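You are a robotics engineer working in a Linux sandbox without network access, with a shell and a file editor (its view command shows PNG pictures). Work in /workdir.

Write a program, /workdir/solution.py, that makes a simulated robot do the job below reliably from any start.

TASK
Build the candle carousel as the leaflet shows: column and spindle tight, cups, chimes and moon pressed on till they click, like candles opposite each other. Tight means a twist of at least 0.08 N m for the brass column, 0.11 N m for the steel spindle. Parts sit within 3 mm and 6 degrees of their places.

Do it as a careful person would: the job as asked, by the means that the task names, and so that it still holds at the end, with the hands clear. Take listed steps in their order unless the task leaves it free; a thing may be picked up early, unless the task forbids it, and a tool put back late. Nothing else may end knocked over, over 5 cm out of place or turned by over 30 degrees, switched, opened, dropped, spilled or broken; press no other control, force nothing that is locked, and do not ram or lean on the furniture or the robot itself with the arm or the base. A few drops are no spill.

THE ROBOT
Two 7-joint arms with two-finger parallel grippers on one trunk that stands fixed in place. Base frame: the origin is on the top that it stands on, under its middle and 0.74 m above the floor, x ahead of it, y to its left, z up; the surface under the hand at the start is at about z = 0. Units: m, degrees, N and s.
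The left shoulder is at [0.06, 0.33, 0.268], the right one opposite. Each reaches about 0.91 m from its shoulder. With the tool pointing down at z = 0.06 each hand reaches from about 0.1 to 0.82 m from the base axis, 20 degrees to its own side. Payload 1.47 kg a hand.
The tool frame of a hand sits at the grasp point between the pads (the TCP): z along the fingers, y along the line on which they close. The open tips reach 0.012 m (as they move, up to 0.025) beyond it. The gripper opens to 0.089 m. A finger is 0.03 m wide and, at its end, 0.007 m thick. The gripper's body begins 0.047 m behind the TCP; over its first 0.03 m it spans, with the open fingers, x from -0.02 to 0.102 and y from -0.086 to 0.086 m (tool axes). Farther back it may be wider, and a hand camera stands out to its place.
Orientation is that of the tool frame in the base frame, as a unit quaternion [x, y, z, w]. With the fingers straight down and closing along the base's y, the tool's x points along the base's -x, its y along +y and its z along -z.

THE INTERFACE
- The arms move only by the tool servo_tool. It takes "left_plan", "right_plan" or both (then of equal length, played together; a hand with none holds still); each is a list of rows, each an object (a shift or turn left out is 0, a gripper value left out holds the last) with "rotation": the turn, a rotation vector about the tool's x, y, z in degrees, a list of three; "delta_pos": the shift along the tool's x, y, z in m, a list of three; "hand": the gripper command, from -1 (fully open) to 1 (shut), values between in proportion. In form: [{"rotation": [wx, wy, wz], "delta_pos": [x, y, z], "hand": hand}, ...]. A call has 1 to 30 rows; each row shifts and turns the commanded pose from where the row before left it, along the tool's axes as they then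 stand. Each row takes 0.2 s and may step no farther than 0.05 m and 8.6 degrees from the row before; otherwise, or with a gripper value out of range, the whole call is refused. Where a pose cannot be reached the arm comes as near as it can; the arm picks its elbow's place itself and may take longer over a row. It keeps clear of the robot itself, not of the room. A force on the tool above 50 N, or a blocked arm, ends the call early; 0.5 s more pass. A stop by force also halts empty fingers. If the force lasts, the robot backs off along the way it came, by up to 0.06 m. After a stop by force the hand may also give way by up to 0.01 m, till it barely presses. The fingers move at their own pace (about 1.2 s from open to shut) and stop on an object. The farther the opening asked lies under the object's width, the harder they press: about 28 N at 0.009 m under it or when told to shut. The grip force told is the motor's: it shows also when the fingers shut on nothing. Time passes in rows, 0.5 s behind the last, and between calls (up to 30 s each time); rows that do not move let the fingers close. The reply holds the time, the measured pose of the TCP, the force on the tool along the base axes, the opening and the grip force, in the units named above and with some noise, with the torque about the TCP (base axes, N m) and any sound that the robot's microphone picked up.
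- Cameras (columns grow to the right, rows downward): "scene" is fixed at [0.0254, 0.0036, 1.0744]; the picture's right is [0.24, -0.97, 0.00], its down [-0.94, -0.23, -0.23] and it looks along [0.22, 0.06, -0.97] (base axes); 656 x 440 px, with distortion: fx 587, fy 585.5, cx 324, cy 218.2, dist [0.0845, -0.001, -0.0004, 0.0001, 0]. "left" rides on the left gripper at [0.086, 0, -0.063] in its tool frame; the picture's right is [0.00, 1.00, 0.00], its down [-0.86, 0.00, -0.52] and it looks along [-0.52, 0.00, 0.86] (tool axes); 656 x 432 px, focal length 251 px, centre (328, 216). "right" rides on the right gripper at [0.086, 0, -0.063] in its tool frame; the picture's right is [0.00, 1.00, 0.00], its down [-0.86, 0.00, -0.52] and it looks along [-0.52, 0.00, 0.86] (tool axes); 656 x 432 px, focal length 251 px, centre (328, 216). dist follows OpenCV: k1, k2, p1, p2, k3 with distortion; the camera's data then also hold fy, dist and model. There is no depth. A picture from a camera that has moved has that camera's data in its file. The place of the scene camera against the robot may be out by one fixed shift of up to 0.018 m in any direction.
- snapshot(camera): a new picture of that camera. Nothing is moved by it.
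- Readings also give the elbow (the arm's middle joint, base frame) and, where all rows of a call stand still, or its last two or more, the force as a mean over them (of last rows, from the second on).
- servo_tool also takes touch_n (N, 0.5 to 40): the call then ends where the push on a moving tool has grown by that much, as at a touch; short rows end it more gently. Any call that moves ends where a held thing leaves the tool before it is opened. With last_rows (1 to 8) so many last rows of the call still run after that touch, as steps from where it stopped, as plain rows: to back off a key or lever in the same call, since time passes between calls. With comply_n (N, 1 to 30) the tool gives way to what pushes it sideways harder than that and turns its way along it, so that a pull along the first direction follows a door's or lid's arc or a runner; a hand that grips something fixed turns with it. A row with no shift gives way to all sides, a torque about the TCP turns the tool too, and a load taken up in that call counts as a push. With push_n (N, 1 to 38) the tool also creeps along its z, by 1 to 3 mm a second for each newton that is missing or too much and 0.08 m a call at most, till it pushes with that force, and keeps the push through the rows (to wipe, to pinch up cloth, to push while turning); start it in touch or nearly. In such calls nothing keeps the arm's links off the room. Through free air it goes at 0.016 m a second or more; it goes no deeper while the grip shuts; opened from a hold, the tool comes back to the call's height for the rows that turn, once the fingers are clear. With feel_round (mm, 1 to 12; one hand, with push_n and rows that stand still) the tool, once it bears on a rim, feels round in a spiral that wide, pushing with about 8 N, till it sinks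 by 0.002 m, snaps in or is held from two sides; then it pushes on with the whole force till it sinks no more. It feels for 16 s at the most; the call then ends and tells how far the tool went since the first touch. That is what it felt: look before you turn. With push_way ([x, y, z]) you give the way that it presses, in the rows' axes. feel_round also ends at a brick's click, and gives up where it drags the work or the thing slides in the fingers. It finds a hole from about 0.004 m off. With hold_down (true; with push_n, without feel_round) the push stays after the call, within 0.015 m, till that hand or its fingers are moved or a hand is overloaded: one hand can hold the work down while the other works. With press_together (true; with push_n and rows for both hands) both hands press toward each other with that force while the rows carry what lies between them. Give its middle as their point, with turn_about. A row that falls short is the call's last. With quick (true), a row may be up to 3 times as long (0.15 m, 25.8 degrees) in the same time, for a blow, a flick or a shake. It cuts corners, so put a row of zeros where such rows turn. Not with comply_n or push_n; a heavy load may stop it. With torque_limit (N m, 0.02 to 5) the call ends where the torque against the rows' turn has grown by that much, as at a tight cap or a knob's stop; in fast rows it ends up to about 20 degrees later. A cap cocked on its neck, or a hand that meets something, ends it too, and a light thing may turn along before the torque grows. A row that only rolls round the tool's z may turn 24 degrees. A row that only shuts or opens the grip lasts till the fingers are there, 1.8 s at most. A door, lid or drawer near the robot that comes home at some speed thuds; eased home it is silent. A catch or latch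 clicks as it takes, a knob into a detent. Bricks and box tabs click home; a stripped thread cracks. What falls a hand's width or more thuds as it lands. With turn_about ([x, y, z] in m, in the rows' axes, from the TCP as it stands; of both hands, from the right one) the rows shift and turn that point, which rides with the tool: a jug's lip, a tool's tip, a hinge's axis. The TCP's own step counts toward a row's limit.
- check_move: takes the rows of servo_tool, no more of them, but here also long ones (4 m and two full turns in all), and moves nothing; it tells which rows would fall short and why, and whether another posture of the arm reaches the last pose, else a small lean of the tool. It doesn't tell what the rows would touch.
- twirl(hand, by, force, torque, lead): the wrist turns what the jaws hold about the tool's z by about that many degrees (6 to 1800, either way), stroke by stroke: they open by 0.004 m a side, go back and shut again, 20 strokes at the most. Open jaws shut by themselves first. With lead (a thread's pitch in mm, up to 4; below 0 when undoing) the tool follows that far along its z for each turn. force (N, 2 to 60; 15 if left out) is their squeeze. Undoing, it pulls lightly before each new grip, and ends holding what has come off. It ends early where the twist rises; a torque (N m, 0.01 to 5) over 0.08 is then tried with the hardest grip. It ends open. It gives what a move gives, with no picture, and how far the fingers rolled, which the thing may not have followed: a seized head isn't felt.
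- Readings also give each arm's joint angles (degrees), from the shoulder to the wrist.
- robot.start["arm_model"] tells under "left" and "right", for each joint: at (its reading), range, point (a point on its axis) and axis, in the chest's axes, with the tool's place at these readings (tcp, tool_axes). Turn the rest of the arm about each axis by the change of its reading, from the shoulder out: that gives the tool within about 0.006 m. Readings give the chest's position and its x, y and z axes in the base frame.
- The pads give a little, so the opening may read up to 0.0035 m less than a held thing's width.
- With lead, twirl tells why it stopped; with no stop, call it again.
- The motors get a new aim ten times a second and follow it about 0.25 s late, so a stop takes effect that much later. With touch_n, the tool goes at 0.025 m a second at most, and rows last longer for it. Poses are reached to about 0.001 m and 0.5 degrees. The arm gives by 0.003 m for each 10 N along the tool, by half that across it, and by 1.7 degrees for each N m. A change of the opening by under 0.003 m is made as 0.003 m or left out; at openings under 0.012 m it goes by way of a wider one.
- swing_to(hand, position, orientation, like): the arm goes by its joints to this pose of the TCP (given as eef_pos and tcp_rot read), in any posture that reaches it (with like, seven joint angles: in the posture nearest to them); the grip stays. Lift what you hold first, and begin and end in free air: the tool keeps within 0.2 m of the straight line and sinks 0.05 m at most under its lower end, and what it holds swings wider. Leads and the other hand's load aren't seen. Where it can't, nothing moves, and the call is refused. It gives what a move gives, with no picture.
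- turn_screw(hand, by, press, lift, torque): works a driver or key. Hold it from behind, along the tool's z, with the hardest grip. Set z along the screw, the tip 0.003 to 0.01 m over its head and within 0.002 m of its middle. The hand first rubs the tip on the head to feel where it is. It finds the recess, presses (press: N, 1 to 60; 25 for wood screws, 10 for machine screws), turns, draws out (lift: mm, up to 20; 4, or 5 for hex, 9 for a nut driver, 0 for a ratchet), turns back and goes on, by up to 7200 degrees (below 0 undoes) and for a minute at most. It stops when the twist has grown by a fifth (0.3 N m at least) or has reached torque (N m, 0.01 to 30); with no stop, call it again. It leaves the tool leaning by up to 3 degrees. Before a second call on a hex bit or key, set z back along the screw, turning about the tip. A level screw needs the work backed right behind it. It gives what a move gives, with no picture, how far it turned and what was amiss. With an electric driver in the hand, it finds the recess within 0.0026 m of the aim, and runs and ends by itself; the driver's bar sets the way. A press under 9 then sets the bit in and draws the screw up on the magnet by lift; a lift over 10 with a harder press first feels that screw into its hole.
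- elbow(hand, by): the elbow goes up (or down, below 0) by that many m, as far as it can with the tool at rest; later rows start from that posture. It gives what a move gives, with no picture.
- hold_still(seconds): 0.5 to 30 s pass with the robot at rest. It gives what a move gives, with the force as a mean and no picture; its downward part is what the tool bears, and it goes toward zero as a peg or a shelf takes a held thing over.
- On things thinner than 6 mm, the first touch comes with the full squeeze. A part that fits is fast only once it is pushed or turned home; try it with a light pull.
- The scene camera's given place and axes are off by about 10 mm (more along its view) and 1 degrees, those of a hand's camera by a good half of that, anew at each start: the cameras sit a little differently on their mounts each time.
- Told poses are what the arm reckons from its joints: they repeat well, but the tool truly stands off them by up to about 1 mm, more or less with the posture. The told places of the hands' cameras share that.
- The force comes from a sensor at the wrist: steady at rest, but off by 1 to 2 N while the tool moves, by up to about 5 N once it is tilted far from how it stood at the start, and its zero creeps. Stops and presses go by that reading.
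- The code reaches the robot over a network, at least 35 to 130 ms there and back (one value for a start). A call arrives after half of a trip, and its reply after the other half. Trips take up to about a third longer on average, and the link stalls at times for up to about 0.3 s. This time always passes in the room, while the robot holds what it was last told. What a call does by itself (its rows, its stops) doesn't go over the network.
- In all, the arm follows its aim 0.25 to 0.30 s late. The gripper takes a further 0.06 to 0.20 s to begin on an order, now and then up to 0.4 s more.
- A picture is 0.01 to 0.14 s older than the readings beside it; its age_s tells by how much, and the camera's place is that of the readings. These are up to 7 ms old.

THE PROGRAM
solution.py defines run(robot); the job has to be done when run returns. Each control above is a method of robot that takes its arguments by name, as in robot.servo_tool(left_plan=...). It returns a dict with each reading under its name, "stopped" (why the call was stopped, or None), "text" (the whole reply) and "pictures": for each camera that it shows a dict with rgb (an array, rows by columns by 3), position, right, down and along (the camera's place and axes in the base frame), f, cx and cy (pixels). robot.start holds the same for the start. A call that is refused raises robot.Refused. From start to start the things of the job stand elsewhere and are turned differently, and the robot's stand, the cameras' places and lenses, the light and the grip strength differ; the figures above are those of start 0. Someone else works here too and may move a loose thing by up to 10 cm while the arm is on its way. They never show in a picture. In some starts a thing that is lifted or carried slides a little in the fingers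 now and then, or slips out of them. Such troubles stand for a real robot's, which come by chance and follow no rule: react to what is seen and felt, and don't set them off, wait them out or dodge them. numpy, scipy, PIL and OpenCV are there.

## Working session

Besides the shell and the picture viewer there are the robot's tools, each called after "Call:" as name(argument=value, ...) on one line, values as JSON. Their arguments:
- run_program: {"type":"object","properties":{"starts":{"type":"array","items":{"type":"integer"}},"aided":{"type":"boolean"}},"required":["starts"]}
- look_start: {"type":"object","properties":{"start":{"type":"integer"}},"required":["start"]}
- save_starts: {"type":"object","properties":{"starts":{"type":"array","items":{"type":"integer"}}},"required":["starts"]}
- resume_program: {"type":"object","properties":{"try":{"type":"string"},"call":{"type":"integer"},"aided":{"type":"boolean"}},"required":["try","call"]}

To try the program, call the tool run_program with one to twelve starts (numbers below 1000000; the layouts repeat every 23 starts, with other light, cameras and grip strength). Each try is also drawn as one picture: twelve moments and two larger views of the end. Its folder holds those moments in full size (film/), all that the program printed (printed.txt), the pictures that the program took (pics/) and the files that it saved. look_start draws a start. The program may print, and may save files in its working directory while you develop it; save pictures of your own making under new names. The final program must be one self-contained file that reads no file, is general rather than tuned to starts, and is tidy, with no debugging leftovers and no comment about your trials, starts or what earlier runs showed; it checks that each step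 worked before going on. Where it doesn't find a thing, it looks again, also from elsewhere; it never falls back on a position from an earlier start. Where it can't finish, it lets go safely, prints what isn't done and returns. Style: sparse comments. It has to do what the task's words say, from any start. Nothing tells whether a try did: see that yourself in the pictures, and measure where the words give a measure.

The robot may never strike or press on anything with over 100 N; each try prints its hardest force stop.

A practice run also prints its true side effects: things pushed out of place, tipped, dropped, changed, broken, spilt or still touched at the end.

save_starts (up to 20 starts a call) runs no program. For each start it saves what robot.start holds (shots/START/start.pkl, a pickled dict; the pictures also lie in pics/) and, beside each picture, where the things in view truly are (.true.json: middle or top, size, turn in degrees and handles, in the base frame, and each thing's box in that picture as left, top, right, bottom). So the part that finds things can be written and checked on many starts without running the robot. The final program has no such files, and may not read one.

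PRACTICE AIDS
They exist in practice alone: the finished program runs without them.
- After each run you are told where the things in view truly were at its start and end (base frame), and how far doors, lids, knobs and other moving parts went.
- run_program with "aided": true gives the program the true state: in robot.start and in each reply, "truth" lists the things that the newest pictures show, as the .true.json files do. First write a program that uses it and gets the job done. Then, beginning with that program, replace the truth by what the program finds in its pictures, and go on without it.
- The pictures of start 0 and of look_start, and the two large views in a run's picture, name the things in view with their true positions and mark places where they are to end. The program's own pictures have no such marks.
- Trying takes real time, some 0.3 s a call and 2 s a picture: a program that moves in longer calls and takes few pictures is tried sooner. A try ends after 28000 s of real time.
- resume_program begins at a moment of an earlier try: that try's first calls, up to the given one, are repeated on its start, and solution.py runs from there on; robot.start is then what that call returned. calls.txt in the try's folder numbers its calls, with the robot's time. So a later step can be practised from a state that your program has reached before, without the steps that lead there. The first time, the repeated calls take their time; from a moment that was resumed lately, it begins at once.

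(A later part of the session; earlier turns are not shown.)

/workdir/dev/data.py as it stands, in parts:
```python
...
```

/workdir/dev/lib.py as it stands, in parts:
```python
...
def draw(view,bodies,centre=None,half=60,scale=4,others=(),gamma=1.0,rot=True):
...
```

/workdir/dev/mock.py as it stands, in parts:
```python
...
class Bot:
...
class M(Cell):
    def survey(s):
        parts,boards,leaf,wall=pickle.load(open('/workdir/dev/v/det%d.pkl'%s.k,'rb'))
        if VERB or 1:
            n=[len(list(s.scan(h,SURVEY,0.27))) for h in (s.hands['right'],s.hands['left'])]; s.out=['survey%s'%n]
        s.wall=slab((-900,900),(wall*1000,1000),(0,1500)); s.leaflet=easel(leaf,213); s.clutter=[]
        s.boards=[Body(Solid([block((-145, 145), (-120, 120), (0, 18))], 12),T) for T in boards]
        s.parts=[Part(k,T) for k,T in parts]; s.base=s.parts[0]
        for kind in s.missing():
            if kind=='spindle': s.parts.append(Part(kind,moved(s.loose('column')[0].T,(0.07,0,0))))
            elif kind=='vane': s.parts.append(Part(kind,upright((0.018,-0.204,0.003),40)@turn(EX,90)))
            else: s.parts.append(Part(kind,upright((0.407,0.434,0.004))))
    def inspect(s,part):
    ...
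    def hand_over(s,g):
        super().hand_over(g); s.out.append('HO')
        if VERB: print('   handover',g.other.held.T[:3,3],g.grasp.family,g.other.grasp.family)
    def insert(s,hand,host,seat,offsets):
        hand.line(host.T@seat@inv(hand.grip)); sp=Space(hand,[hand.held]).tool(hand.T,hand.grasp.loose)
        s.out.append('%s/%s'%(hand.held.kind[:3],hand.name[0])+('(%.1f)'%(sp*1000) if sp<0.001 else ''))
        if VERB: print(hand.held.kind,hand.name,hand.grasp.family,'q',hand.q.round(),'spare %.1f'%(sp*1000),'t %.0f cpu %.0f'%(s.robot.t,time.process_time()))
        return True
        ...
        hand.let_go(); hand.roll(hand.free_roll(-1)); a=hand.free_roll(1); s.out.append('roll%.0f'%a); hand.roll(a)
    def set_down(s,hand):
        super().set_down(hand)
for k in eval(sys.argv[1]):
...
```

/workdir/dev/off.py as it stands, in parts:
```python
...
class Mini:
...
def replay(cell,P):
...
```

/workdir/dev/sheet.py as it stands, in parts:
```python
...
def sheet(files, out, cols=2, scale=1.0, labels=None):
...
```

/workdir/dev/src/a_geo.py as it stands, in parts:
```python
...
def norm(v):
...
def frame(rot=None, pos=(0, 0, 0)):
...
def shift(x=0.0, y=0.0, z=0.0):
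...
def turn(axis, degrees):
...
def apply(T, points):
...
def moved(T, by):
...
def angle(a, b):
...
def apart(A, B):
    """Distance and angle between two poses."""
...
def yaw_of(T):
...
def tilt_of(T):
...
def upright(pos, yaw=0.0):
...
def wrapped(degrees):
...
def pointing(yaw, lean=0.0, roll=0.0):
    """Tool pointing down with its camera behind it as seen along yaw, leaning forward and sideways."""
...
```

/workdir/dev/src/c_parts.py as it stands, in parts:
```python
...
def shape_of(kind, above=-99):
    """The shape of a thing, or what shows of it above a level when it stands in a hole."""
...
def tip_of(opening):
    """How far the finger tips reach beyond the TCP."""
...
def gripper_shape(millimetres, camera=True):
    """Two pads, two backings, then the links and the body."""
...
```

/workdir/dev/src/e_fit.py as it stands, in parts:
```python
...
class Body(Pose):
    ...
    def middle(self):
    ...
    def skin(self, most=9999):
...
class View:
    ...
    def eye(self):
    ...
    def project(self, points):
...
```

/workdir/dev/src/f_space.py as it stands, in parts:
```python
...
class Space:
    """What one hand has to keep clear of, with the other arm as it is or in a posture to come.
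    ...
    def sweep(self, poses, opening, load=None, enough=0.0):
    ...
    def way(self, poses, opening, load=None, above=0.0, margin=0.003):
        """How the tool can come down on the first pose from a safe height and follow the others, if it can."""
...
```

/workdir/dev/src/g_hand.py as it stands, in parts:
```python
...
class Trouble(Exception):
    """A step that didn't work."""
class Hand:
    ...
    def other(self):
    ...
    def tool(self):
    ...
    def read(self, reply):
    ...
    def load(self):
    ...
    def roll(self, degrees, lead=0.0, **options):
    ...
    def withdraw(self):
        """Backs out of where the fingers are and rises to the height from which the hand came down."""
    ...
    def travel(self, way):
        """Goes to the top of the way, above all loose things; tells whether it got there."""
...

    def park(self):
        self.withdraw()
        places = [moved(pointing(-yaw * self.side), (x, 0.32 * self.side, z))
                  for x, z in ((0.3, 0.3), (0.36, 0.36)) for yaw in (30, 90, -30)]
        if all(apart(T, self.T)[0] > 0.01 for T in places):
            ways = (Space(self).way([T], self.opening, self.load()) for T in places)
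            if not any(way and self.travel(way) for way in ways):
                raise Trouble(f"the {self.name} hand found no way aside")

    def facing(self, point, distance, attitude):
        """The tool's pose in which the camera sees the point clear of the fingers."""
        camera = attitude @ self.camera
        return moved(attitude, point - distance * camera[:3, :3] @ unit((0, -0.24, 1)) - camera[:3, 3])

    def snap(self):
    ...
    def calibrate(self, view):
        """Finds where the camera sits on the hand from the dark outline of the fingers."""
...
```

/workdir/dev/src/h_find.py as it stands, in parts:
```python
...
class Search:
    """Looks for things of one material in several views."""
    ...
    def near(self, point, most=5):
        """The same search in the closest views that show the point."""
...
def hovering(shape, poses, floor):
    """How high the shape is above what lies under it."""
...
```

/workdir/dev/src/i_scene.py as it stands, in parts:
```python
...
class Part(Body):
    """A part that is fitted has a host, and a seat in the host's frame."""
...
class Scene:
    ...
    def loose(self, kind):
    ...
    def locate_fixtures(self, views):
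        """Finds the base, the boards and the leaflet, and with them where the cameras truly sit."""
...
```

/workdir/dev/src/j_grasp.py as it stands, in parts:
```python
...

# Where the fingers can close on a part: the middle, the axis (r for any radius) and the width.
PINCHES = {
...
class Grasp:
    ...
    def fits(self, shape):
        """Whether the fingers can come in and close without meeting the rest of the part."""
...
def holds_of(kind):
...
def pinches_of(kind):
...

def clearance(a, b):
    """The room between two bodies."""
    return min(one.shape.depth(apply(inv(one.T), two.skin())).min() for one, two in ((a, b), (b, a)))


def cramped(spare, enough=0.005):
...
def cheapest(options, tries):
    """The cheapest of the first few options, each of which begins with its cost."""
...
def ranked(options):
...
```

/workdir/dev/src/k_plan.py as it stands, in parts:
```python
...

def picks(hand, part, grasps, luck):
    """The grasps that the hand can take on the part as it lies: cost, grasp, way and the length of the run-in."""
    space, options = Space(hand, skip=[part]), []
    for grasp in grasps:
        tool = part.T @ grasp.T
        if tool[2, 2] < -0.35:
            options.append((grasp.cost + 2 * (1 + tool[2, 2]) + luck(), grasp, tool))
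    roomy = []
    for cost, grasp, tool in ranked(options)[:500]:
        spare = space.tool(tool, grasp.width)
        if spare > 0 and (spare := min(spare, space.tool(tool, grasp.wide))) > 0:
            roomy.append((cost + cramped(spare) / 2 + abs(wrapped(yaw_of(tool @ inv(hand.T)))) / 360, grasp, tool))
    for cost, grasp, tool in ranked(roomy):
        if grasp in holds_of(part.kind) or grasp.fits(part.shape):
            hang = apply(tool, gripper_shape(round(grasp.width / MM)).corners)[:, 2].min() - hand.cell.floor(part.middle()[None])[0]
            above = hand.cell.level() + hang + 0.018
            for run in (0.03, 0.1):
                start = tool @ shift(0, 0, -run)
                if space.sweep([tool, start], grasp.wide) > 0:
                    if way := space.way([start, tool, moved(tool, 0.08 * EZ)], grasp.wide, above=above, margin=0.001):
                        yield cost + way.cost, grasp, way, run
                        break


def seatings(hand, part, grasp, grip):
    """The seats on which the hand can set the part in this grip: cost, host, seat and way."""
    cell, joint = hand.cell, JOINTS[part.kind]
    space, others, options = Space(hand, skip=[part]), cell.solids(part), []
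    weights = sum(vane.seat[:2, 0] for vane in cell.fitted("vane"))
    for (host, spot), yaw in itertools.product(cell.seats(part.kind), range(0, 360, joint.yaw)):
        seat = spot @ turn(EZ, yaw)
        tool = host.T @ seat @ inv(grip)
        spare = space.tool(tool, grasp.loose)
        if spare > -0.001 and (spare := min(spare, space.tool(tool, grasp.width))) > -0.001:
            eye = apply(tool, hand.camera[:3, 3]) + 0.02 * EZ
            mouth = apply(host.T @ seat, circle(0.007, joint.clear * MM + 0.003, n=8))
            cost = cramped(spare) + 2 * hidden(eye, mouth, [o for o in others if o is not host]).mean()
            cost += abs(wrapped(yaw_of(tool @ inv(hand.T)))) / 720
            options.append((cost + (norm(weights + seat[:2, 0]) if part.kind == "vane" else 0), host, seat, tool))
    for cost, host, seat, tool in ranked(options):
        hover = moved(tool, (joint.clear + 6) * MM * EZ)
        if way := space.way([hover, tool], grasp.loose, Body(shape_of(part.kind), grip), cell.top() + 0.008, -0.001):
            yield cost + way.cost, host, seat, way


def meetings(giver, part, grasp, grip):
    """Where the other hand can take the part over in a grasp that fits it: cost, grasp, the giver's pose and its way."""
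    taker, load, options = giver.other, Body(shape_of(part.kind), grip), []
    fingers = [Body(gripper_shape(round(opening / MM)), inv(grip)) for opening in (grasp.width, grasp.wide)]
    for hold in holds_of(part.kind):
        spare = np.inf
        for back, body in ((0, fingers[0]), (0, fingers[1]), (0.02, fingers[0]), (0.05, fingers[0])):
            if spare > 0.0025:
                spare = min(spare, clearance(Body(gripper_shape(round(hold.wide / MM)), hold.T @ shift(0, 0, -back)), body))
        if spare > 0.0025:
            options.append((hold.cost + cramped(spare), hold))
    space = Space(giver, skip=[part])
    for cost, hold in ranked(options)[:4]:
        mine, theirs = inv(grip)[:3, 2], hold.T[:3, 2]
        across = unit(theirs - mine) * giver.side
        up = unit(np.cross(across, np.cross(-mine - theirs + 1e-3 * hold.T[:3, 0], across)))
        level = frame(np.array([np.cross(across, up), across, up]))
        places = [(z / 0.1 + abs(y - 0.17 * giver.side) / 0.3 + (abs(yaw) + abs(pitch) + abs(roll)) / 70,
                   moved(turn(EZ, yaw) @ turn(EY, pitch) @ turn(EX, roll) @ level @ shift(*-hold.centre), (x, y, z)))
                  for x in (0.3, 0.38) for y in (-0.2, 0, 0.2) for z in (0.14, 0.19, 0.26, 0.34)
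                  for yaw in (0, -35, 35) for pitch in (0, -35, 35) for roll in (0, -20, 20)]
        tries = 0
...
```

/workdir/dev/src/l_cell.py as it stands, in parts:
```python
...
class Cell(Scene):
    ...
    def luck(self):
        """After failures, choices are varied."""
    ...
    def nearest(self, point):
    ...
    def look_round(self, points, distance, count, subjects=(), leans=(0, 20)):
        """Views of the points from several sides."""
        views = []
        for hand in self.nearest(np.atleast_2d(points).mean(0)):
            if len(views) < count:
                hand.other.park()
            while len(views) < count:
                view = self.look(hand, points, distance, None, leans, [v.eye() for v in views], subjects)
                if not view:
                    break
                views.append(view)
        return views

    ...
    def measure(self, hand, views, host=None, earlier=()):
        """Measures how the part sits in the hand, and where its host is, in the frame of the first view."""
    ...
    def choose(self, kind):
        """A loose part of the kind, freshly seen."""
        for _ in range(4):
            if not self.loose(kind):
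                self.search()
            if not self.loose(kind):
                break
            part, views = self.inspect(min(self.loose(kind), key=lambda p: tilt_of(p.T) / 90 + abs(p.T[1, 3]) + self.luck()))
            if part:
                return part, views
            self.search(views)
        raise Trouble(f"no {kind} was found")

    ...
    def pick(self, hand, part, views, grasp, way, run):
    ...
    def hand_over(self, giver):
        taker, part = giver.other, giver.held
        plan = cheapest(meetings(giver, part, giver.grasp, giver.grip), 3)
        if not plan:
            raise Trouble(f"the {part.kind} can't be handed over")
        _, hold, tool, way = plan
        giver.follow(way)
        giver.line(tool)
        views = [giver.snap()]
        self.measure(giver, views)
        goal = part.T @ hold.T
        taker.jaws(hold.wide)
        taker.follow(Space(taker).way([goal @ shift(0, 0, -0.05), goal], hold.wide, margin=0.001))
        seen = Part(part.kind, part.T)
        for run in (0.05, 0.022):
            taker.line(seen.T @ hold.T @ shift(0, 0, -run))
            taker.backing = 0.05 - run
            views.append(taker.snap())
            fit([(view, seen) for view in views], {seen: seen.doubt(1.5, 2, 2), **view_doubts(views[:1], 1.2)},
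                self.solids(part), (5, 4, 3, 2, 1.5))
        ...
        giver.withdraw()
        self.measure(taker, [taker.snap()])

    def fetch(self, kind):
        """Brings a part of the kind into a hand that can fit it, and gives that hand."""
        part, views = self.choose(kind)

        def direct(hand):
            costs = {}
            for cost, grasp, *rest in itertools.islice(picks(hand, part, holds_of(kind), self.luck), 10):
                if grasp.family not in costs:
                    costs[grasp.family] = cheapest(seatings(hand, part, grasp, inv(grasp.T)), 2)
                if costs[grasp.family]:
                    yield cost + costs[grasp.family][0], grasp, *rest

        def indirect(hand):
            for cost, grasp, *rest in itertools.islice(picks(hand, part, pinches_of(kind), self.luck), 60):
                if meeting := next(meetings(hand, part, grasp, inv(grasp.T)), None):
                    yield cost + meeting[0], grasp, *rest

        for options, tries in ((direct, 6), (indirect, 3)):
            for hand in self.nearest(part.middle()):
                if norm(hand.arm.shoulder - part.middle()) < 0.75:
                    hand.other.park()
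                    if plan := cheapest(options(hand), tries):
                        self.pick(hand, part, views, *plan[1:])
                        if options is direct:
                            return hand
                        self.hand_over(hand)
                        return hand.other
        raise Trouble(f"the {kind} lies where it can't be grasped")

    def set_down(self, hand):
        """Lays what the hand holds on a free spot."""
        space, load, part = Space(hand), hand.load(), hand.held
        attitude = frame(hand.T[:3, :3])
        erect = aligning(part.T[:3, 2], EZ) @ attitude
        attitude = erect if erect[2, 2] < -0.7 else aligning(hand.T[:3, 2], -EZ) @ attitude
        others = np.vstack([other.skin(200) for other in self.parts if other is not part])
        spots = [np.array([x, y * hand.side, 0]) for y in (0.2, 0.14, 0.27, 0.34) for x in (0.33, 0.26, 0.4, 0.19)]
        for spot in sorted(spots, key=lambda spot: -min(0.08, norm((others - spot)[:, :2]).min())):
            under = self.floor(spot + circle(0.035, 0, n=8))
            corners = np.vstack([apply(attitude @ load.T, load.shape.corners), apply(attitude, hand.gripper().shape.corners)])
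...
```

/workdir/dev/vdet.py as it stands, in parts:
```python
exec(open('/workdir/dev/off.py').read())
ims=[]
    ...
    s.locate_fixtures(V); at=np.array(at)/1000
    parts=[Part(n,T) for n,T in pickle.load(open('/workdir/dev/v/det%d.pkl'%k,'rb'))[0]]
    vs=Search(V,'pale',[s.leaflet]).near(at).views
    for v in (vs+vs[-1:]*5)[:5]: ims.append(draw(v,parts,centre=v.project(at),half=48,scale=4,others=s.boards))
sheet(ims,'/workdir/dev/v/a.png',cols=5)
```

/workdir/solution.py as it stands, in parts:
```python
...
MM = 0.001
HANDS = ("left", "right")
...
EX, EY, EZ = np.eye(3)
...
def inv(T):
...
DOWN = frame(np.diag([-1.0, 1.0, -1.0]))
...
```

```bash
cd /workdir && cat > dev/diag.py <<'E'
import sys; ks=eval(sys.argv[1]); kinds=sys.argv[2].split(','); sys.argv=['x','[]']
exec(open('/workdir/dev/mock.py').read())
def stages(h,p,GS):
    sp=Space(h,[p]); G=[g for g in GS if (p.T@g.T)[2,2]<-0.35]
    S=[min(sp.tool(p.T@g.T,g.width),sp.tool(p.T@g.T,g.wide)) for g in G]
    A=[g for g,x in zip(G,S) if x>0]; B=[g for g in A if g in holds_of(p.kind) or g.fits(p.shape)]
    P=list(itertools.islice(picks(h,p,GS,lambda:0),8)); return '%d/%d(%.1f)/%d/%d'%(len(G),len(A),max(S,default=-1)*1000,len(B),len(P)),P
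for k in ks:
    c=M(Bot(k)); c.k=k; SURVEY=[]; c.survey(); R=c.hands['right']; R.other.park(); R.park()
    for kind in kinds:
      for p in c.loose(kind):
        if tilt_of(p.T)<8 and kind=='vane': continue
        t=time.time(); a,P=stages(R,p,holds_of(kind)); b=m=''
        if not P:
            b,P=stages(R,p,pinches_of(kind)); m=[len(list(itertools.islice(meetings(R,p,g,inv(g.T)),1))) for _,g,_,_ in P[:4]]
            if not m or not all(m): print(k,kind,(p.middle()*1000).round(),'up',p.T[2,:3],'gap %.1f'%(hovering(p.shape,p.T[None],c.floor)[0]*1000),'holds',a,'pinches',b,m,P and P[0][1].family,'%.0fs'%(time.time()-t))
E
export OMP_NUM_THREADS=1; (python3 dev/diag.py "[0,1,2,3,4,6,7]" bar,vane,moon,hub > /tmp/a.txt 2>&1 & python3 dev/diag.py "[10,13,14,16,17,19,20,22]" bar,vane,moon,hub > /tmp/b.txt 2>&1; wait); cat /tmp/a.txt /tmp/b.txt
```

```text
0 vane [ 466. -305.    8.] up [ 0.15 -0.99  0.01] gap -1.4 holds 0/0(-1000.0)/0/0 pinches 216/0(-3.7)/0/0 [] [] 0s
0 moon [ 341. -161.   23.] up [-0.02  0.99 -0.16] gap -0.4 holds 0/0(-1000.0)/0/0 pinches 432/23(3.9)/17/8 [0, 1, 0, 0] ((0, 0, 7), 120, -10, 0) 2s
1 vane [ 465. -387.    7.] up [ 0.2  -0.98  0.02] gap -3.0 holds 0/0(-1000.0)/0/0 pinches 216/0(-5.7)/0/0 [] [] 0s
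1 moon [ 490. -318.   22.] up [-0.2   0.96 -0.19] gap -2.6 holds 0/0(-1000.0)/0/0 pinches 432/67(4.5)/65/8 [0, 0, 1, 1] ((0, 0, 7), 120, 0, 0) 1s
2 bar [ 197. -240.    9.] up [ 0.   -0.02  1.  ] gap -0.1 holds 10/0(-0.0)/0/0 pinches 324/6(0.3)/6/4 [0, 0, 0, 0] ((-24, 0, 3.4), 0, 0, 0) 1s
2 moon [ 295. -327.   23.] up [-0.03  0.98 -0.17] gap -0.6 holds 0/0(-1000.0)/0/0 pinches 420/28(3.2)/22/8 [1, 0, 1, 0] ((0, 0, 7), 90, 10, 0) 1s
3 vane [ 498. -320.   13.] up [ 0.01 -0.45  0.89] gap -1.3 holds 4/0(-1.5)/0/0 pinches 216/4(0.6)/0/0 [] [] 0s
3 moon [ 407. -237.   24.] up [ 0.23  0.96 -0.15] gap -0.3 holds 0/0(-1000.0)/0/0 pinches 444/18(4.1)/10/8 [0, 0, 0, 0] ((0, 0, 7), 120, -10, 180) 1s
4 bar [136. -83.  19.] up [0.2  0.16 0.97] gap 0.3 holds 10/0(-6.8)/0/0 pinches 324/19(10.3)/17/8 [0, 0, 0, 0] ((0, 0, 7), 30, 0, 180) 1s
4 moon [ 373. -188.   23.] up [ 0.01  0.98 -0.17] gap -0.8 holds 0/0(-1000.0)/0/0 pinches 408/24(4.8)/18/8 [1, 1, 0, 0] ((0, 0, 7), 90, 10, 180) 2s
6 vane [ 101. -246.    8.] up [ 0.18 -0.98  0.04] gap -1.6 holds 0/0(-1000.0)/0/0 pinches 216/26(4.7)/26/0 [] [] 2s
6 moon [ 517. -257.   14.] up [ 0.    0.75 -0.66] gap -1.7 holds 0/0(-1000.0)/0/0 pinches 588/56(4.5)/48/8 [0, 0, 0, 0] ((0, 0, 7), 120, 0, 180) 1s
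7 moon [ 429. -189.   24.] up [ 0.27  0.96 -0.1 ] gap -0.1 holds 0/0(-1000.0)/0/0 pinches 456/30(5.4)/20/8 [1, 1, 1, 0] ((0, 0, 7), 90, 10, 0) 1s
10 vane [ 508. -390.   13.] up [-0.01 -0.45  0.89] gap -0.7 holds 4/0(-6.9)/0/0 pinches 216/4(1.1)/0/0 [] [] 0s
10 vane [ 299. -485.   12.] up [-0.06 -0.33  0.94] gap 0.1 holds 4/0(-7.0)/0/0 pinches 216/2(0.3)/0/0 [] [] 0s
10 moon [ 447. -345.   23.] up [ 0.04  0.98 -0.18] gap -1.1 holds 0/0(-1000.0)/0/0 pinches 420/22(3.9)/18/8 [1, 1, 1, 0] ((0, 0, 7), 90, 10, 0) 2s
13 bar [ 178. -369.    8.] up [-0.01  1.   -0.04] gap -0.5 holds 0/0(-1000.0)/0/0 pinches 324/113(4.7)/54/5 [0, 1, 0, 1] ((0, 0, 6.7), 135, 10, 180) 3s
13 moon [ 473. -304.   22.] up [ 0.02  0.98 -0.18] gap -1.7 holds 0/0(-1000.0)/0/0 pinches 408/27(3.9)/19/8 [1, 1, 1, 0] ((0, 0, 7), 90, 10, 180) 1s
14 bar [ 197. -236.    9.] up [-0.   -0.01  1.  ] gap -0.0 holds 10/2(0.2)/2/0 pinches 324/4(0.5)/4/0 [] [] 1s
14 moon [ 472. -237.   18.] up [0.09 0.78 0.62] gap -1.1 holds 2/0(-20.4)/0/0 pinches 600/6(2.4)/2/2 [0, 0] ((0, 0, 7), 60, 10, 0) 1s
16 moon [ 404. -122.   23.] up [-0.02  0.99 -0.17] gap -0.6 holds 0/0(-1000.0)/0/0 pinches 420/22(4.7)/16/8 [1, 1, 1, 0] ((0, 0, 7), 90, 10, 0) 1s
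17 moon [ 384. -297.   22.] up [ 0.03  0.99 -0.17] gap -1.1 holds 0/0(-1000.0)/0/0 pinches 420/21(4.1)/15/8 [1, 1, 1, 0] ((0, 0, 7), 90, 10, 180) 1s
19 vane [ 520. -371.   11.] up [-0.18  0.44 -0.88] gap -1.9 holds 0/0(-1000.0)/0/0 pinches 216/99(2.2)/82/8 [0, 0, 0, 0] ((0, 0, -8.5), 150, 0, 180) 1s
19 moon [ 488. -315.   22.] up [-0.02  0.98 -0.18] gap -1.4 holds 0/0(-1000.0)/0/0 pinches 420/20(4.1)/16/8 [1, 1, 0, 1] ((0, 0, 7), 90, 10, 180) 1s
20 bar [ 179. -341.    9.] up [-0.01  0.02  1.  ] gap -0.1 holds 10/8(1.4)/8/0 pinches 324/42(4.2)/38/6 [0, 0, 0, 0] ((0, 0, 7), 330, 10, 180) 2s
22 vane [ 221. -296.   13.] up [ 0.   -0.46  0.89] gap -0.5 holds 4/0(-3.7)/0/0 pinches 216/4(1.4)/0/0 [] [] 0s
22 moon [ 434. -241.   23.] up [ 0.    0.99 -0.17] gap -0.6 holds 0/0(-1000.0)/0/0 pinches 408/22(4.8)/16/8 [1, 1, 1, 0] ((0, 0, 7), 90, 10, 0) 1s
```

```bash
cd /workdir && cat > dev/vdet2.py <<'E'
exec(open('/workdir/dev/off.py').read())
ims=[]
for k,at in eval(sys.argv[1]):
    c=Mini(k); P,T=survey(k); V=replay(c,P); s=Scene()
    for h in HANDS: c.hands[h].calibrate([v for v in V if v.name==h][0])
    s.locate_fixtures(V); at=np.array(at)/1000
    parts=[Part(n,T) for n,T in pickle.load(open('/workdir/dev/v/det%d.pkl'%k,'rb'))[0]]
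    vs=Search(V,'pale',[s.leaflet]).near(at).views
    vs=sorted(vs,key=lambda v:angle(v.eye()-at,EZ))
    for v in vs[:2]:
        im=draw(v,parts,centre=v.project(at),half=50,scale=3,others=s.boards); cv2.putText(im,str(k),(5,20),0,0.7,(0,0,255),2); ims.append(im)
sheet(ims,'/workdir/dev/v/a.png',cols=6)
E
python3 dev/vdet2.py "[(0,(466,-305,8)),(1,(465,-387,7)),(2,(197,-240,9)),(3,(498,-320,13)),(4,(136,-83,19)),(10,(508,-390,13)),(10,(299,-485,12)),(14,(197,-236,9)),(14,(472,-237,18)),(22,(221,-296,13)),(19,(520,-371,11)),(20,(179,-341,9))]"
```

```text
(no output)
```

View /workdir/dev/v/a.png

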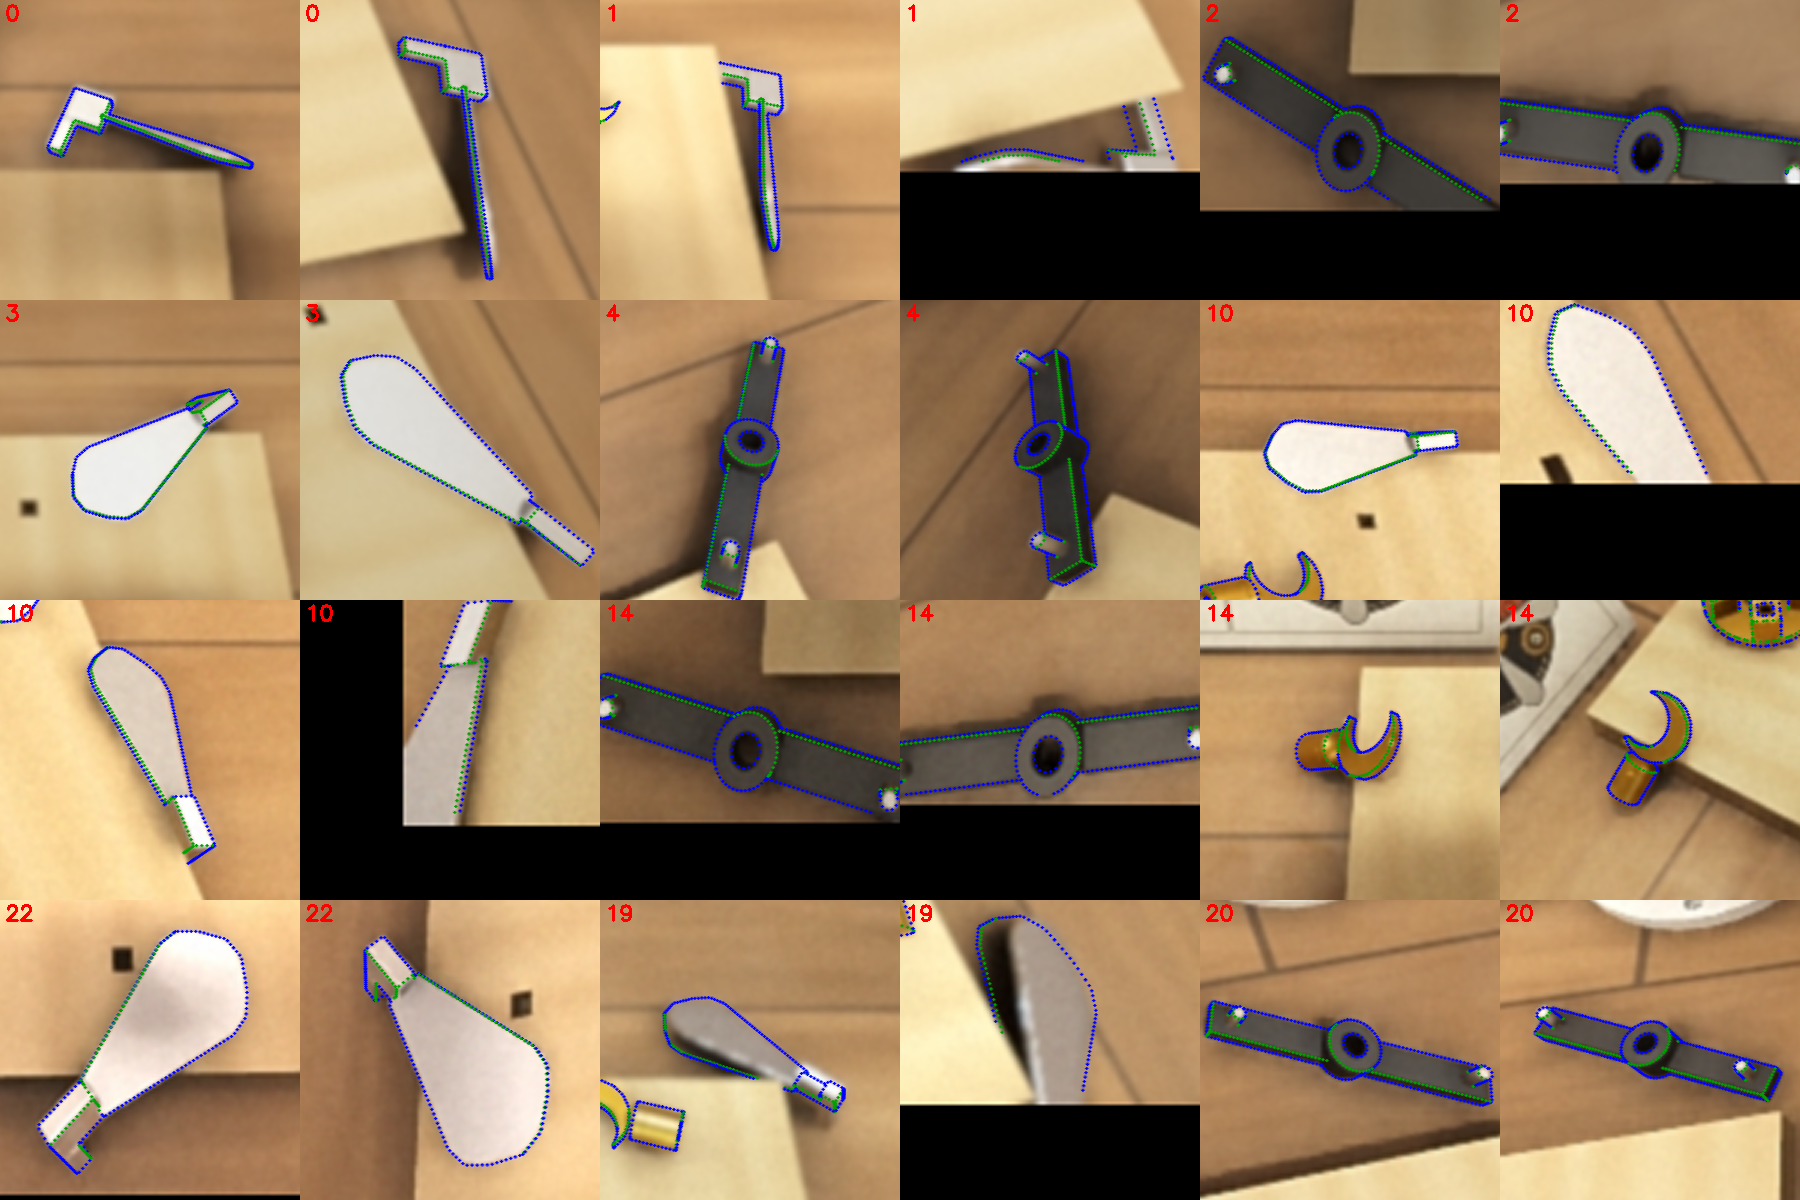

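```bash
cd /workdir && python3 - <<'E'
def rep(a,b):
    global s
    assert a in s,a
    s=s.replace(a,b)
p='dev/src/j_grasp.py'; s=open(p).read()
i=s.index("# Where the fingers can close"); j=s.index("def clearance")
s=s[:i]+'''# Where the fingers can close on a part: the middle, the axis (r for any radius), the width, and how far past
# the middle the tips may reach.
PINCHES = {
    "column": [((0, 0, z), "r", 17.7, (2, 5)) for z in (12, 28, 55)],
    "bar": [((0, 0, 6.7), "z", 13.5, (2, 6)), ((0, 0, 9), "y", 17.6, (0, 5)),
            *(((x, 0, 3.4), axis, width, (0, 2.4)) for x in (-24, 24) for axis, width in (("y", 11.2), ("z", 6.7))),
            *(((x, 0, 3.4), "y", 11.2, (0, 2.4)) for x in (-42, 42))],
    "spindle": [((0, 0, z), "r", 16.1, (2, 5)) for z in (8, 25)],
    "chime": [((0, 0, 22), "r", 12.3, (2, 4.5)), ((0, 0, 2), "r", 33.5, (1, 5))],
    "cup": [((0, 0, z), "r", width, (2, 4.5)) for z, width in ((21, 19.2), (5.5, 16.9), (12, 32))],
    "candle": [((0, 0, z), "r", 12.8, (2, 4.5)) for z in (20, 45, 75)],
    "hub": [((0, 0, 28), "r", 6, (2, 4.5)), ((0, 0, 5), "r", 51.8, (2, 6))],
    "vane": [*(((x, 0, 6.75), "blade", 1.4, (-8, -4, 1)) for x in (42, 56)), ((8, 0, 6.5), "z", 13, (0, 2)),
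             ((0, 0, -8.5), "x", 5.6, (1, 4)), ((0, 0, -8.5), "y", 5.8, (1, 4)), ((5.2, 0, 11), "x", 15.8, (1.8,))],
    "moon": [((0, 0, 7), "r", 13.7, (2, 4.5)), ((-7, 0, 33), "y", 3.5, (0, 6))],
}

# The grasps in which a part can be fitted: middle, axis and width, the tool's lean, offset and depth, and a cost.
HOLDS = {
    "column": [((0, 0, 62), "r", 17.7, 0, 0, 11, 0)],
    "bar": [*(((0, 0, 7.5), "y", 17.6, lean, offset, depth, cost) for lean, offset, depth, cost in
              ((0, 0, 5.5, 0), (0, 9, 5.5, 0.3), (0, -9, 5.5, 0.3), (20, -4, 2, 0.6), (-20, 4, 2, 0.6))),
            *(((x, 0, 4), "y", 11.2, 0, 0, 2.8, 1) for x in (27, -27))],
    "spindle": [((0, 0, 29), "r", 16.1, 0, 0, 11, 0)],
    "chime": [((0, 0, 22), "r", 12.3, 0, 0, 5.6, 0)],
    "cup": [((0, 0, 21), "r", 19.2, 0, 5, 6.9, 0)],
    "candle": [((0, 0, 83), "r", 12.8, 0, 0, 11, 0)],
    "hub": [((0, 0, 28), "r", 6, 0, 0, 5.4, 0)],
    "vane": [((5, 0, 9), "y", 5.8, 30, -9.6, 4.4, 0), ((5, 0, 9), "y", 5.8, -27, 2.9, 1.7, 0),
             *(((5.2, 0, 11), "x", 15.8, -28, offset, 1.8, 2) for offset in (0, 9, -9))],
    "moon": [((-7, 0, 30), "y", 3.5, 0, 7, 13.4, 0)],
}
CLOSING = {"x": [turn(EZ, 90)], "y": [np.eye(4)], "z": [turn(EX, 90)], "blade": [turn(EX, 118)],
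           "r": [turn(EZ, a) for a in range(0, 360, 15)]}


class Grasp:
    """The tool in a part's frame; grasps of one family differ only by a turn about the part's axis."""

    def __init__(self, centre, attitude, width, offset, depth, flip, cost, family=None):
        self.centre, self.width, self.cost, self.family = np.array(centre) * MM, width * MM, cost, family
        self.wide, self.loose = max(self.width + 0.01, 0.014), max(self.width + 0.008, 0.0135)
        place = shift(offset * MM, 0, tip_of(self.width) - depth * MM)
        self.T = shift(*self.centre) @ attitude @ place @ np.diag([flip, flip, 1, 1]) @ DOWN

    def fits(self, shape):
        """Whether the fingers can come in and close without meeting the rest of the part."""
        local = apply(inv(self.T), shape.skin)
        shut, wide = gripper_shape(round(self.width / MM + 2)), gripper_shape(round(self.wide / MM))
        return shut.depth(local).min() > 0 and min(wide.depth(local + back * EZ).min() for back in (0, 0.02)) > MM

    def doubt(self, mm, degrees):
        """A held part can slide along the pads and turn between them, and hardly otherwise."""
        return doubt((mm, 0.25, mm), (0.7, degrees, 0.7), frame(self.T[:3, :3], self.centre))


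@functools.cache
def holds_of(kind):
    return [Grasp(centre, closing @ turn(EY, lean), width, offset, depth, flip, cost, (number, flip))
            for number, (centre, axis, width, lean, offset, depth, cost) in enumerate(HOLDS[kind.split()[-1]])
            for closing in CLOSING[axis] for flip in (1, -1)]


def pinches_of(part):
    """All grasps from above on the part as it lies."""
    up, grasps = part.T[2, :3], []
    level = np.degrees(np.arctan2(up[1], up[0]))
    for centre, axis, width, depths in PINCHES[part.kind.split()[-1]]:
        spins = range(0, 180, 30) if abs(up[2]) > 0.85 else (0, -20, 20)
        for closing in [turn(EZ, level + spin) for spin in spins] if axis == "r" else CLOSING[axis]:
            for attitude in (closing @ turn(EY, lean) for lean in range(0, 360, 15)):
                if up @ attitude[:3, 2] > 0.55:
                    grasps += [Grasp(centre, attitude, width, offset, depth, flip, abs(offset) / 40 + (max(depths) - depth) / 10)
                               for offset in (-11, 0, 11) for depth in depths for flip in (1, -1)]
    return grasps


'''+s[j:]
open(p,'w').write(s)

p='dev/src/k_plan.py'; s=open(p).read()
i=s.index("def picks"); j=s.index("def seatings")
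s=s[:i]+'''def picks(hand, part, grasps, usable):
    """The usable grasps that the hand can take on the part as it lies: cost, grasp, way and length of the run-in."""
    cell, space, options = hand.cell, Space(hand, skip=[part]), []
    resting = moved(part.T, np.clip(-hovering(part.shape, part.T[None], cell.floor)[0], 0, 0.002) * EZ)
    for grasp in grasps:
        tool = resting @ grasp.T
        if tool[2, 2] < -0.35 and (spare := space.tool(tool, grasp.width)) > 0:
            if (spare := min(spare, space.tool(tool, grasp.wide))) > 0:
                cost = grasp.cost + 2 * (1 + tool[2, 2]) + cramped(spare) / 2 + cell.luck()
                options.append((cost + abs(wrapped(yaw_of(tool @ inv(hand.T)))) / 360, grasp, tool))
    for cost, grasp, tool in itertools.islice((option for option in ranked(options) if usable(option[1])), 60):
        hang = apply(tool, gripper_shape(round(grasp.width / MM)).corners)[:, 2].min() - part.skin()[:, 2].min()
        for run in (0.03, 0.1):
            start = tool @ shift(0, 0, -run)
            if space.sweep([tool, start], grasp.wide) > 0:
                poses = [start, tool, moved(tool, 0.06 * EZ)]
                if way := space.way(poses, grasp.wide, above=cell.level() + max(0, hang), margin=0.001):
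                    yield cost + way.cost, grasp, way, run
                    break


'''+s[j:]
i=s.index("def meetings"); j=s.index("        mine, theirs = inv(grip)")
s=s[:i]+'''def takeovers(kind, grasp, grip):
    """The holds that this grip leaves free for the other hand, with their costs."""
    shut, wide = (Body(gripper_shape(round(opening / MM)), inv(grip)) for opening in (grasp.width, grasp.wide))
    for hold in holds_of(kind):
        spare = np.inf
        for back, fingers in ((0, shut), (0, wide), (0.02, shut), (0.05, shut)):
            if spare > 0.0025:
                spare = min(spare, clearance(Body(gripper_shape(round(hold.wide / MM)), hold.T @ shift(0, 0, -back)), fingers))
        if spare > 0.0025:
            yield hold.cost + cramped(spare), hold


def meetings(giver, part, grasp, grip):
    """Where the other hand can take the part over in a hold: cost, hold, the giver's pose and its way."""
    taker, load, space = giver.other, Body(shape_of(part.kind), grip), Space(giver, skip=[part])
    for cost, hold in ranked(takeovers(part.kind, grasp, grip))[:4]:
'''+s[j:]
open(p,'w').write(s)

p='dev/src/l_cell.py'; s=open(p).read()
i=s.index("    def fetch(self, kind):"); j=s.index("    def set_down")
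s=s[:i]+'''    def fetch(self, kind):
        """Brings a part of the kind into a hand that can fit it and gives that hand, or only lays it out better."""
        part, views = self.choose(kind)

        def direct(hand):
            seats = {}

            def usable(grasp):
                if grasp.family not in seats:
                    seats[grasp.family] = cheapest(seatings(hand, part, grasp, inv(grasp.T)), 2)
                return seats[grasp.family]

            for cost, grasp, *rest in picks(hand, part, holds_of(kind), usable):
                yield cost + seats[grasp.family][0], grasp, *rest

        def indirect(hand):
            def usable(grasp):
                return grasp.fits(part.shape) and any(takeovers(kind, grasp, inv(grasp.T)))

            for cost, grasp, *rest in itertools.islice(picks(hand, part, pinches_of(part), usable), 6):
                if meeting := next(meetings(hand, part, grasp, inv(grasp.T)), None):
                    yield cost + meeting[0], grasp, *rest

        def anyhow(hand):
            return picks(hand, part, pinches_of(part), lambda grasp: grasp.fits(part.shape))

        for options, tries in ((direct, 6), (indirect, 3), (anyhow, 6)):
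            for hand in self.nearest(part.middle()):
                if norm(hand.arm.shoulder - part.middle()) < 0.85:
                    hand.other.park(part.middle())
                    if plan := cheapest(options(hand), tries):
                        self.pick(hand, part, views, *plan[1:])
                        if options is anyhow:
                            self.set_down(hand)
                            raise Trouble(f"the {kind} had to be laid out in the open first")
                        return hand if options is direct else self.hand_over(hand)
        raise Trouble(f"the {kind} lies where it can't be grasped")

'''+s[j:]
rep('''        self.measure(taker, [taker.snap()])
''','''        self.measure(taker, [taker.snap()])
        return taker
''')
rep('''        taker, part = giver.other, giver.held
''','''        taker, part = giver.other, giver.held
        taker.park()
''')
rep('''            if len(views) < count:
                hand.other.park()
''','''            if len(views) < count:
                hand.other.park(np.atleast_2d(points).mean(0))
''')
rep("key=lambda p: tilt_of(p.T) / 90 + abs(p.T[1, 3]) + self.luck()","key=lambda p: abs(p.T[1, 3]) - (15 < tilt_of(p.T) < 45) + self.luck()")
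open(p,'w').write(s)

p='dev/src/g_hand.py'; s=open(p).read()
i=s.index("    def park(self):"); j=s.index("    def facing")
s=s[:i]+'''    def park(self, busy=None):
        """Goes aside; farther if the other hand is to be busy at a point on this side."""
        self.withdraw()
        spots = [(0.3, 0.32, 0.3), (0.36, 0.32, 0.36)]
        if busy is not None and busy[1] * self.side > 0.1:
            spots = sorted([(0.2, 0.68, 0.3), (0.52, 0.36, 0.42), (0.2, 0.36, 0.6)], key=lambda spot: -abs(spot[0] - busy[0]))
        places = [moved(pointing(-yaw * self.side, 60 * (z > 0.5)), (x, y * self.side, z)) for x, y, z in spots for yaw in (30, -30, 90)]
        for _ in range(2):
            if any(apart(T, self.T)[0] < 0.01 for T in places):
                return
            space = Space(self)
            if any((way := space.way([T], self.opening, self.load())) and self.travel(way) for T in places):
                return
            if self.other.T[1, 3] * self.side > 0.1 and not self.other.held:
                self.other.park()
        raise Trouble(f"the {self.name} hand found no way aside")

'''+s[j:]
open(p,'w').write(s)

p='dev/mock.py'; s=open(p).read()
rep("super().hand_over(g); s.out.append('HO')","super().hand_over(g); s.out.append('HO%s'%(g.other.held.T[:3,3]*100).round().astype(int))")
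rep("g.grasp.family,g.other.grasp.family)","g.grasp.centre,g.other.grasp.family)\n        return g.other")
rep("super().set_down(hand)","p=hand.held; super().set_down(hand); s.out.append('DOWN(tilt %.0f)'%tilt_of(p.T))")
rep("s.base=s.parts[0]","s.base=s.parts[0]\n        if s.k==13: s.parts=[p for p in s.parts if p.T[1,3]>-0.5]")
rep("else: s.parts.append(Part(kind,upright((0.407,0.434,0.004))))","else: s.parts.append(Part(kind,upright((0.407,0.434,0.004) if s.k==16 else (0.465,0.216,0.004))))")
rep("moved(s.loose('column')[0].T,(0.07,0,0))","moved(s.loose('column')[0].T,(0.065,0,0))")
rep("s.out.append('%s/%s'%(hand.held.kind[:3],hand.name[0])","s.out.append('%s/%s'%(hand.held.kind[:3],hand.name[0])+(str(hand.grasp.family[0]) if hand.held.kind in('vane','bar') else '')")
open(p,'w').write(s)
E
cat > dev/mock.sh <<'E'
export OMP_NUM_THREADS=1; cd /workdir; (python3 dev/mock.py "${1:-[0,1,2,3,4,6,7]}" > /tmp/a.txt 2>&1 & python3 dev/mock.py "${2:-[10,13,14,16,17,19,20,22]}" > /tmp/b.txt 2>&1; wait); cat /tmp/a.txt /tmp/b.txt | grep -v '^GAVE' | uniq -c | sed -e 's/chi\/r chi\/r cup\/l cup\/l cup\/l cup\/l pur\/l pur\/l whi\/l whi\/l/../; s/survey\[9, 8\] col\/l roll... //; s/spi\/l roll... //' | cut -c1-260
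E
timeout 570 bash dev/mock.sh
```

```text
      3 vane: the right hand found no free way; trying again
      1 vane: the vane had to be laid out in the open first; trying again
      3 vane: the right hand found no free way; trying again
      6 vane: the left hand found no way aside; trying again
      1 0 bar/r0 .. hub/r van/r1 DOWN(tilt 90) HO[ 38 -21  13] van/l0 van/r0(-0.2) van/r1(-0.2) | t 1161 calls 729 cpu 130
      7 vane: the vane lies where it can't be grasped; trying again
      1 1 bar/r0 .. hub/r van/r1 van/r0 van/r0(-0.2) van/r0(-0.2) | t 1042 calls 677 cpu 33
      1 2 bar/r6(-3.1) .. hub/r van/r0 van/r1 van/r1(-0.2) nolook(l) van/r0(-0.2) HO[ 30 -21  18] van/l0(-0.2) HO[ 37 -22  16] moo/l | t 1053 calls 711 cpu 29
      1 white candle: the right hand found no way aside; trying again
      1 vane: the vane had to be laid out in the open first; trying again
      6 vane: the vane lies where it can't be grasped; trying again
      1 3 bar/r0 .. whi/l hub/r van/r3 van/r1 van/r1(-0.2) van/r1(-0.2) DOWN(tilt 90) | t 1113 calls 708 cpu 56
     13 cup: the right hand found no way aside; trying again
      1 4 bar/r3 chi/r chi/r cup/l cup/l cup/l cup/l cup/l cup/l cup/l cup/l cup/l cup/l cup/l cup/l cup/l cup/l cup/l cup/l cup/l | t 1213 calls 709 cpu 167
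     10 vane: the vane lies where it can't be grasped; trying again
      1 6 bar/r0 .. hub/r van/r1 van/r1 van/r1(-0.2) van/r1(-0.2) nolook(r) nolook(l) views0 nolook(r) nolook(l) views0 nolook(r) nolook(l) views0 nolook(r) nolook(l) views0 nolook(r) nolook(l) views0 nolook(r) nolook(l) views0 nolook(r) nolook(l) views0 | t 1
      1 7 bar/r0 .. hub/r van/r0 nolook(r) nolook(l) views1 HO[ 38 -21  13] van/l0 van/r1(-0.2) van/r1(-0.2) van/r1(-0.2) HO[ 37 -22  12] moo/l | t 1062 calls 716 cpu 43
      1 10 bar/r0 .. hub/r van/r3 van/r2 van/r0(-0.2) van/r1(-0.2) HO[ 30 -21  18] van/l0(-0.2) HO[ 37 -22  17] moo/l | t 1018 calls 695 cpu 25
      1 13 HO[ 36 -21  15] bar/l6(-6.3) .. hub/r van/r0 van/r0 van/r0(-0.2) van/r0(-0.2) HO[ 30 -21  25] van/l0(-0.2) HO[ 37 -22  16] moo/l | t 1139 calls 751 cpu 48
      1 moon: the moon had to be laid out in the open first; trying again
      1 14 bar/l5 .. hub/r van/r0 van/r1 van/r1(-0.2) van/r0(-0.2) HO[38 -1 14] van/l0(-0.2) DOWN(tilt 0) moo/r | t 1099 calls 727 cpu 38
      7 spindle: the left hand found no way aside; trying again
      1 16 bar/r0 | t 228 calls 122 cpu 11
      1 17 bar/r3 .. hub/r van/r0 nolook(l) van/r0 van/r0(-0.2) van/r1(-0.2) HO[30 -1 18] van/l0(-0.2) HO[ 37 -21  16] moo/l | t 1022 calls 694 cpu 35
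      1 white candle: the right hand found no way aside; trying again
      7 vane: the left hand found no way aside; trying again
      1 19 bar/r3 chi/r chi/r cup/l cup/l cup/l cup/l pur/l pur/l whi/l whi/r whi/l hub/r van/r0 van/r0 | t 864 calls 573 cpu 107
      1 bar: the bar had to be laid out in the open first; trying again
      6 bar: the bar lies where it can't be grasped; trying again
      1 20 DOWN(tilt 0) | t 324 calls 178 cpu 16
      1 22 bar/r4 .. hub/r van/r2 van/r0 van/r0(-0.2) van/r0(-0.2) van/r1(-0.2) HO[ 37 -22  11] moo/l | t 1013 calls 682 cpu 32
```

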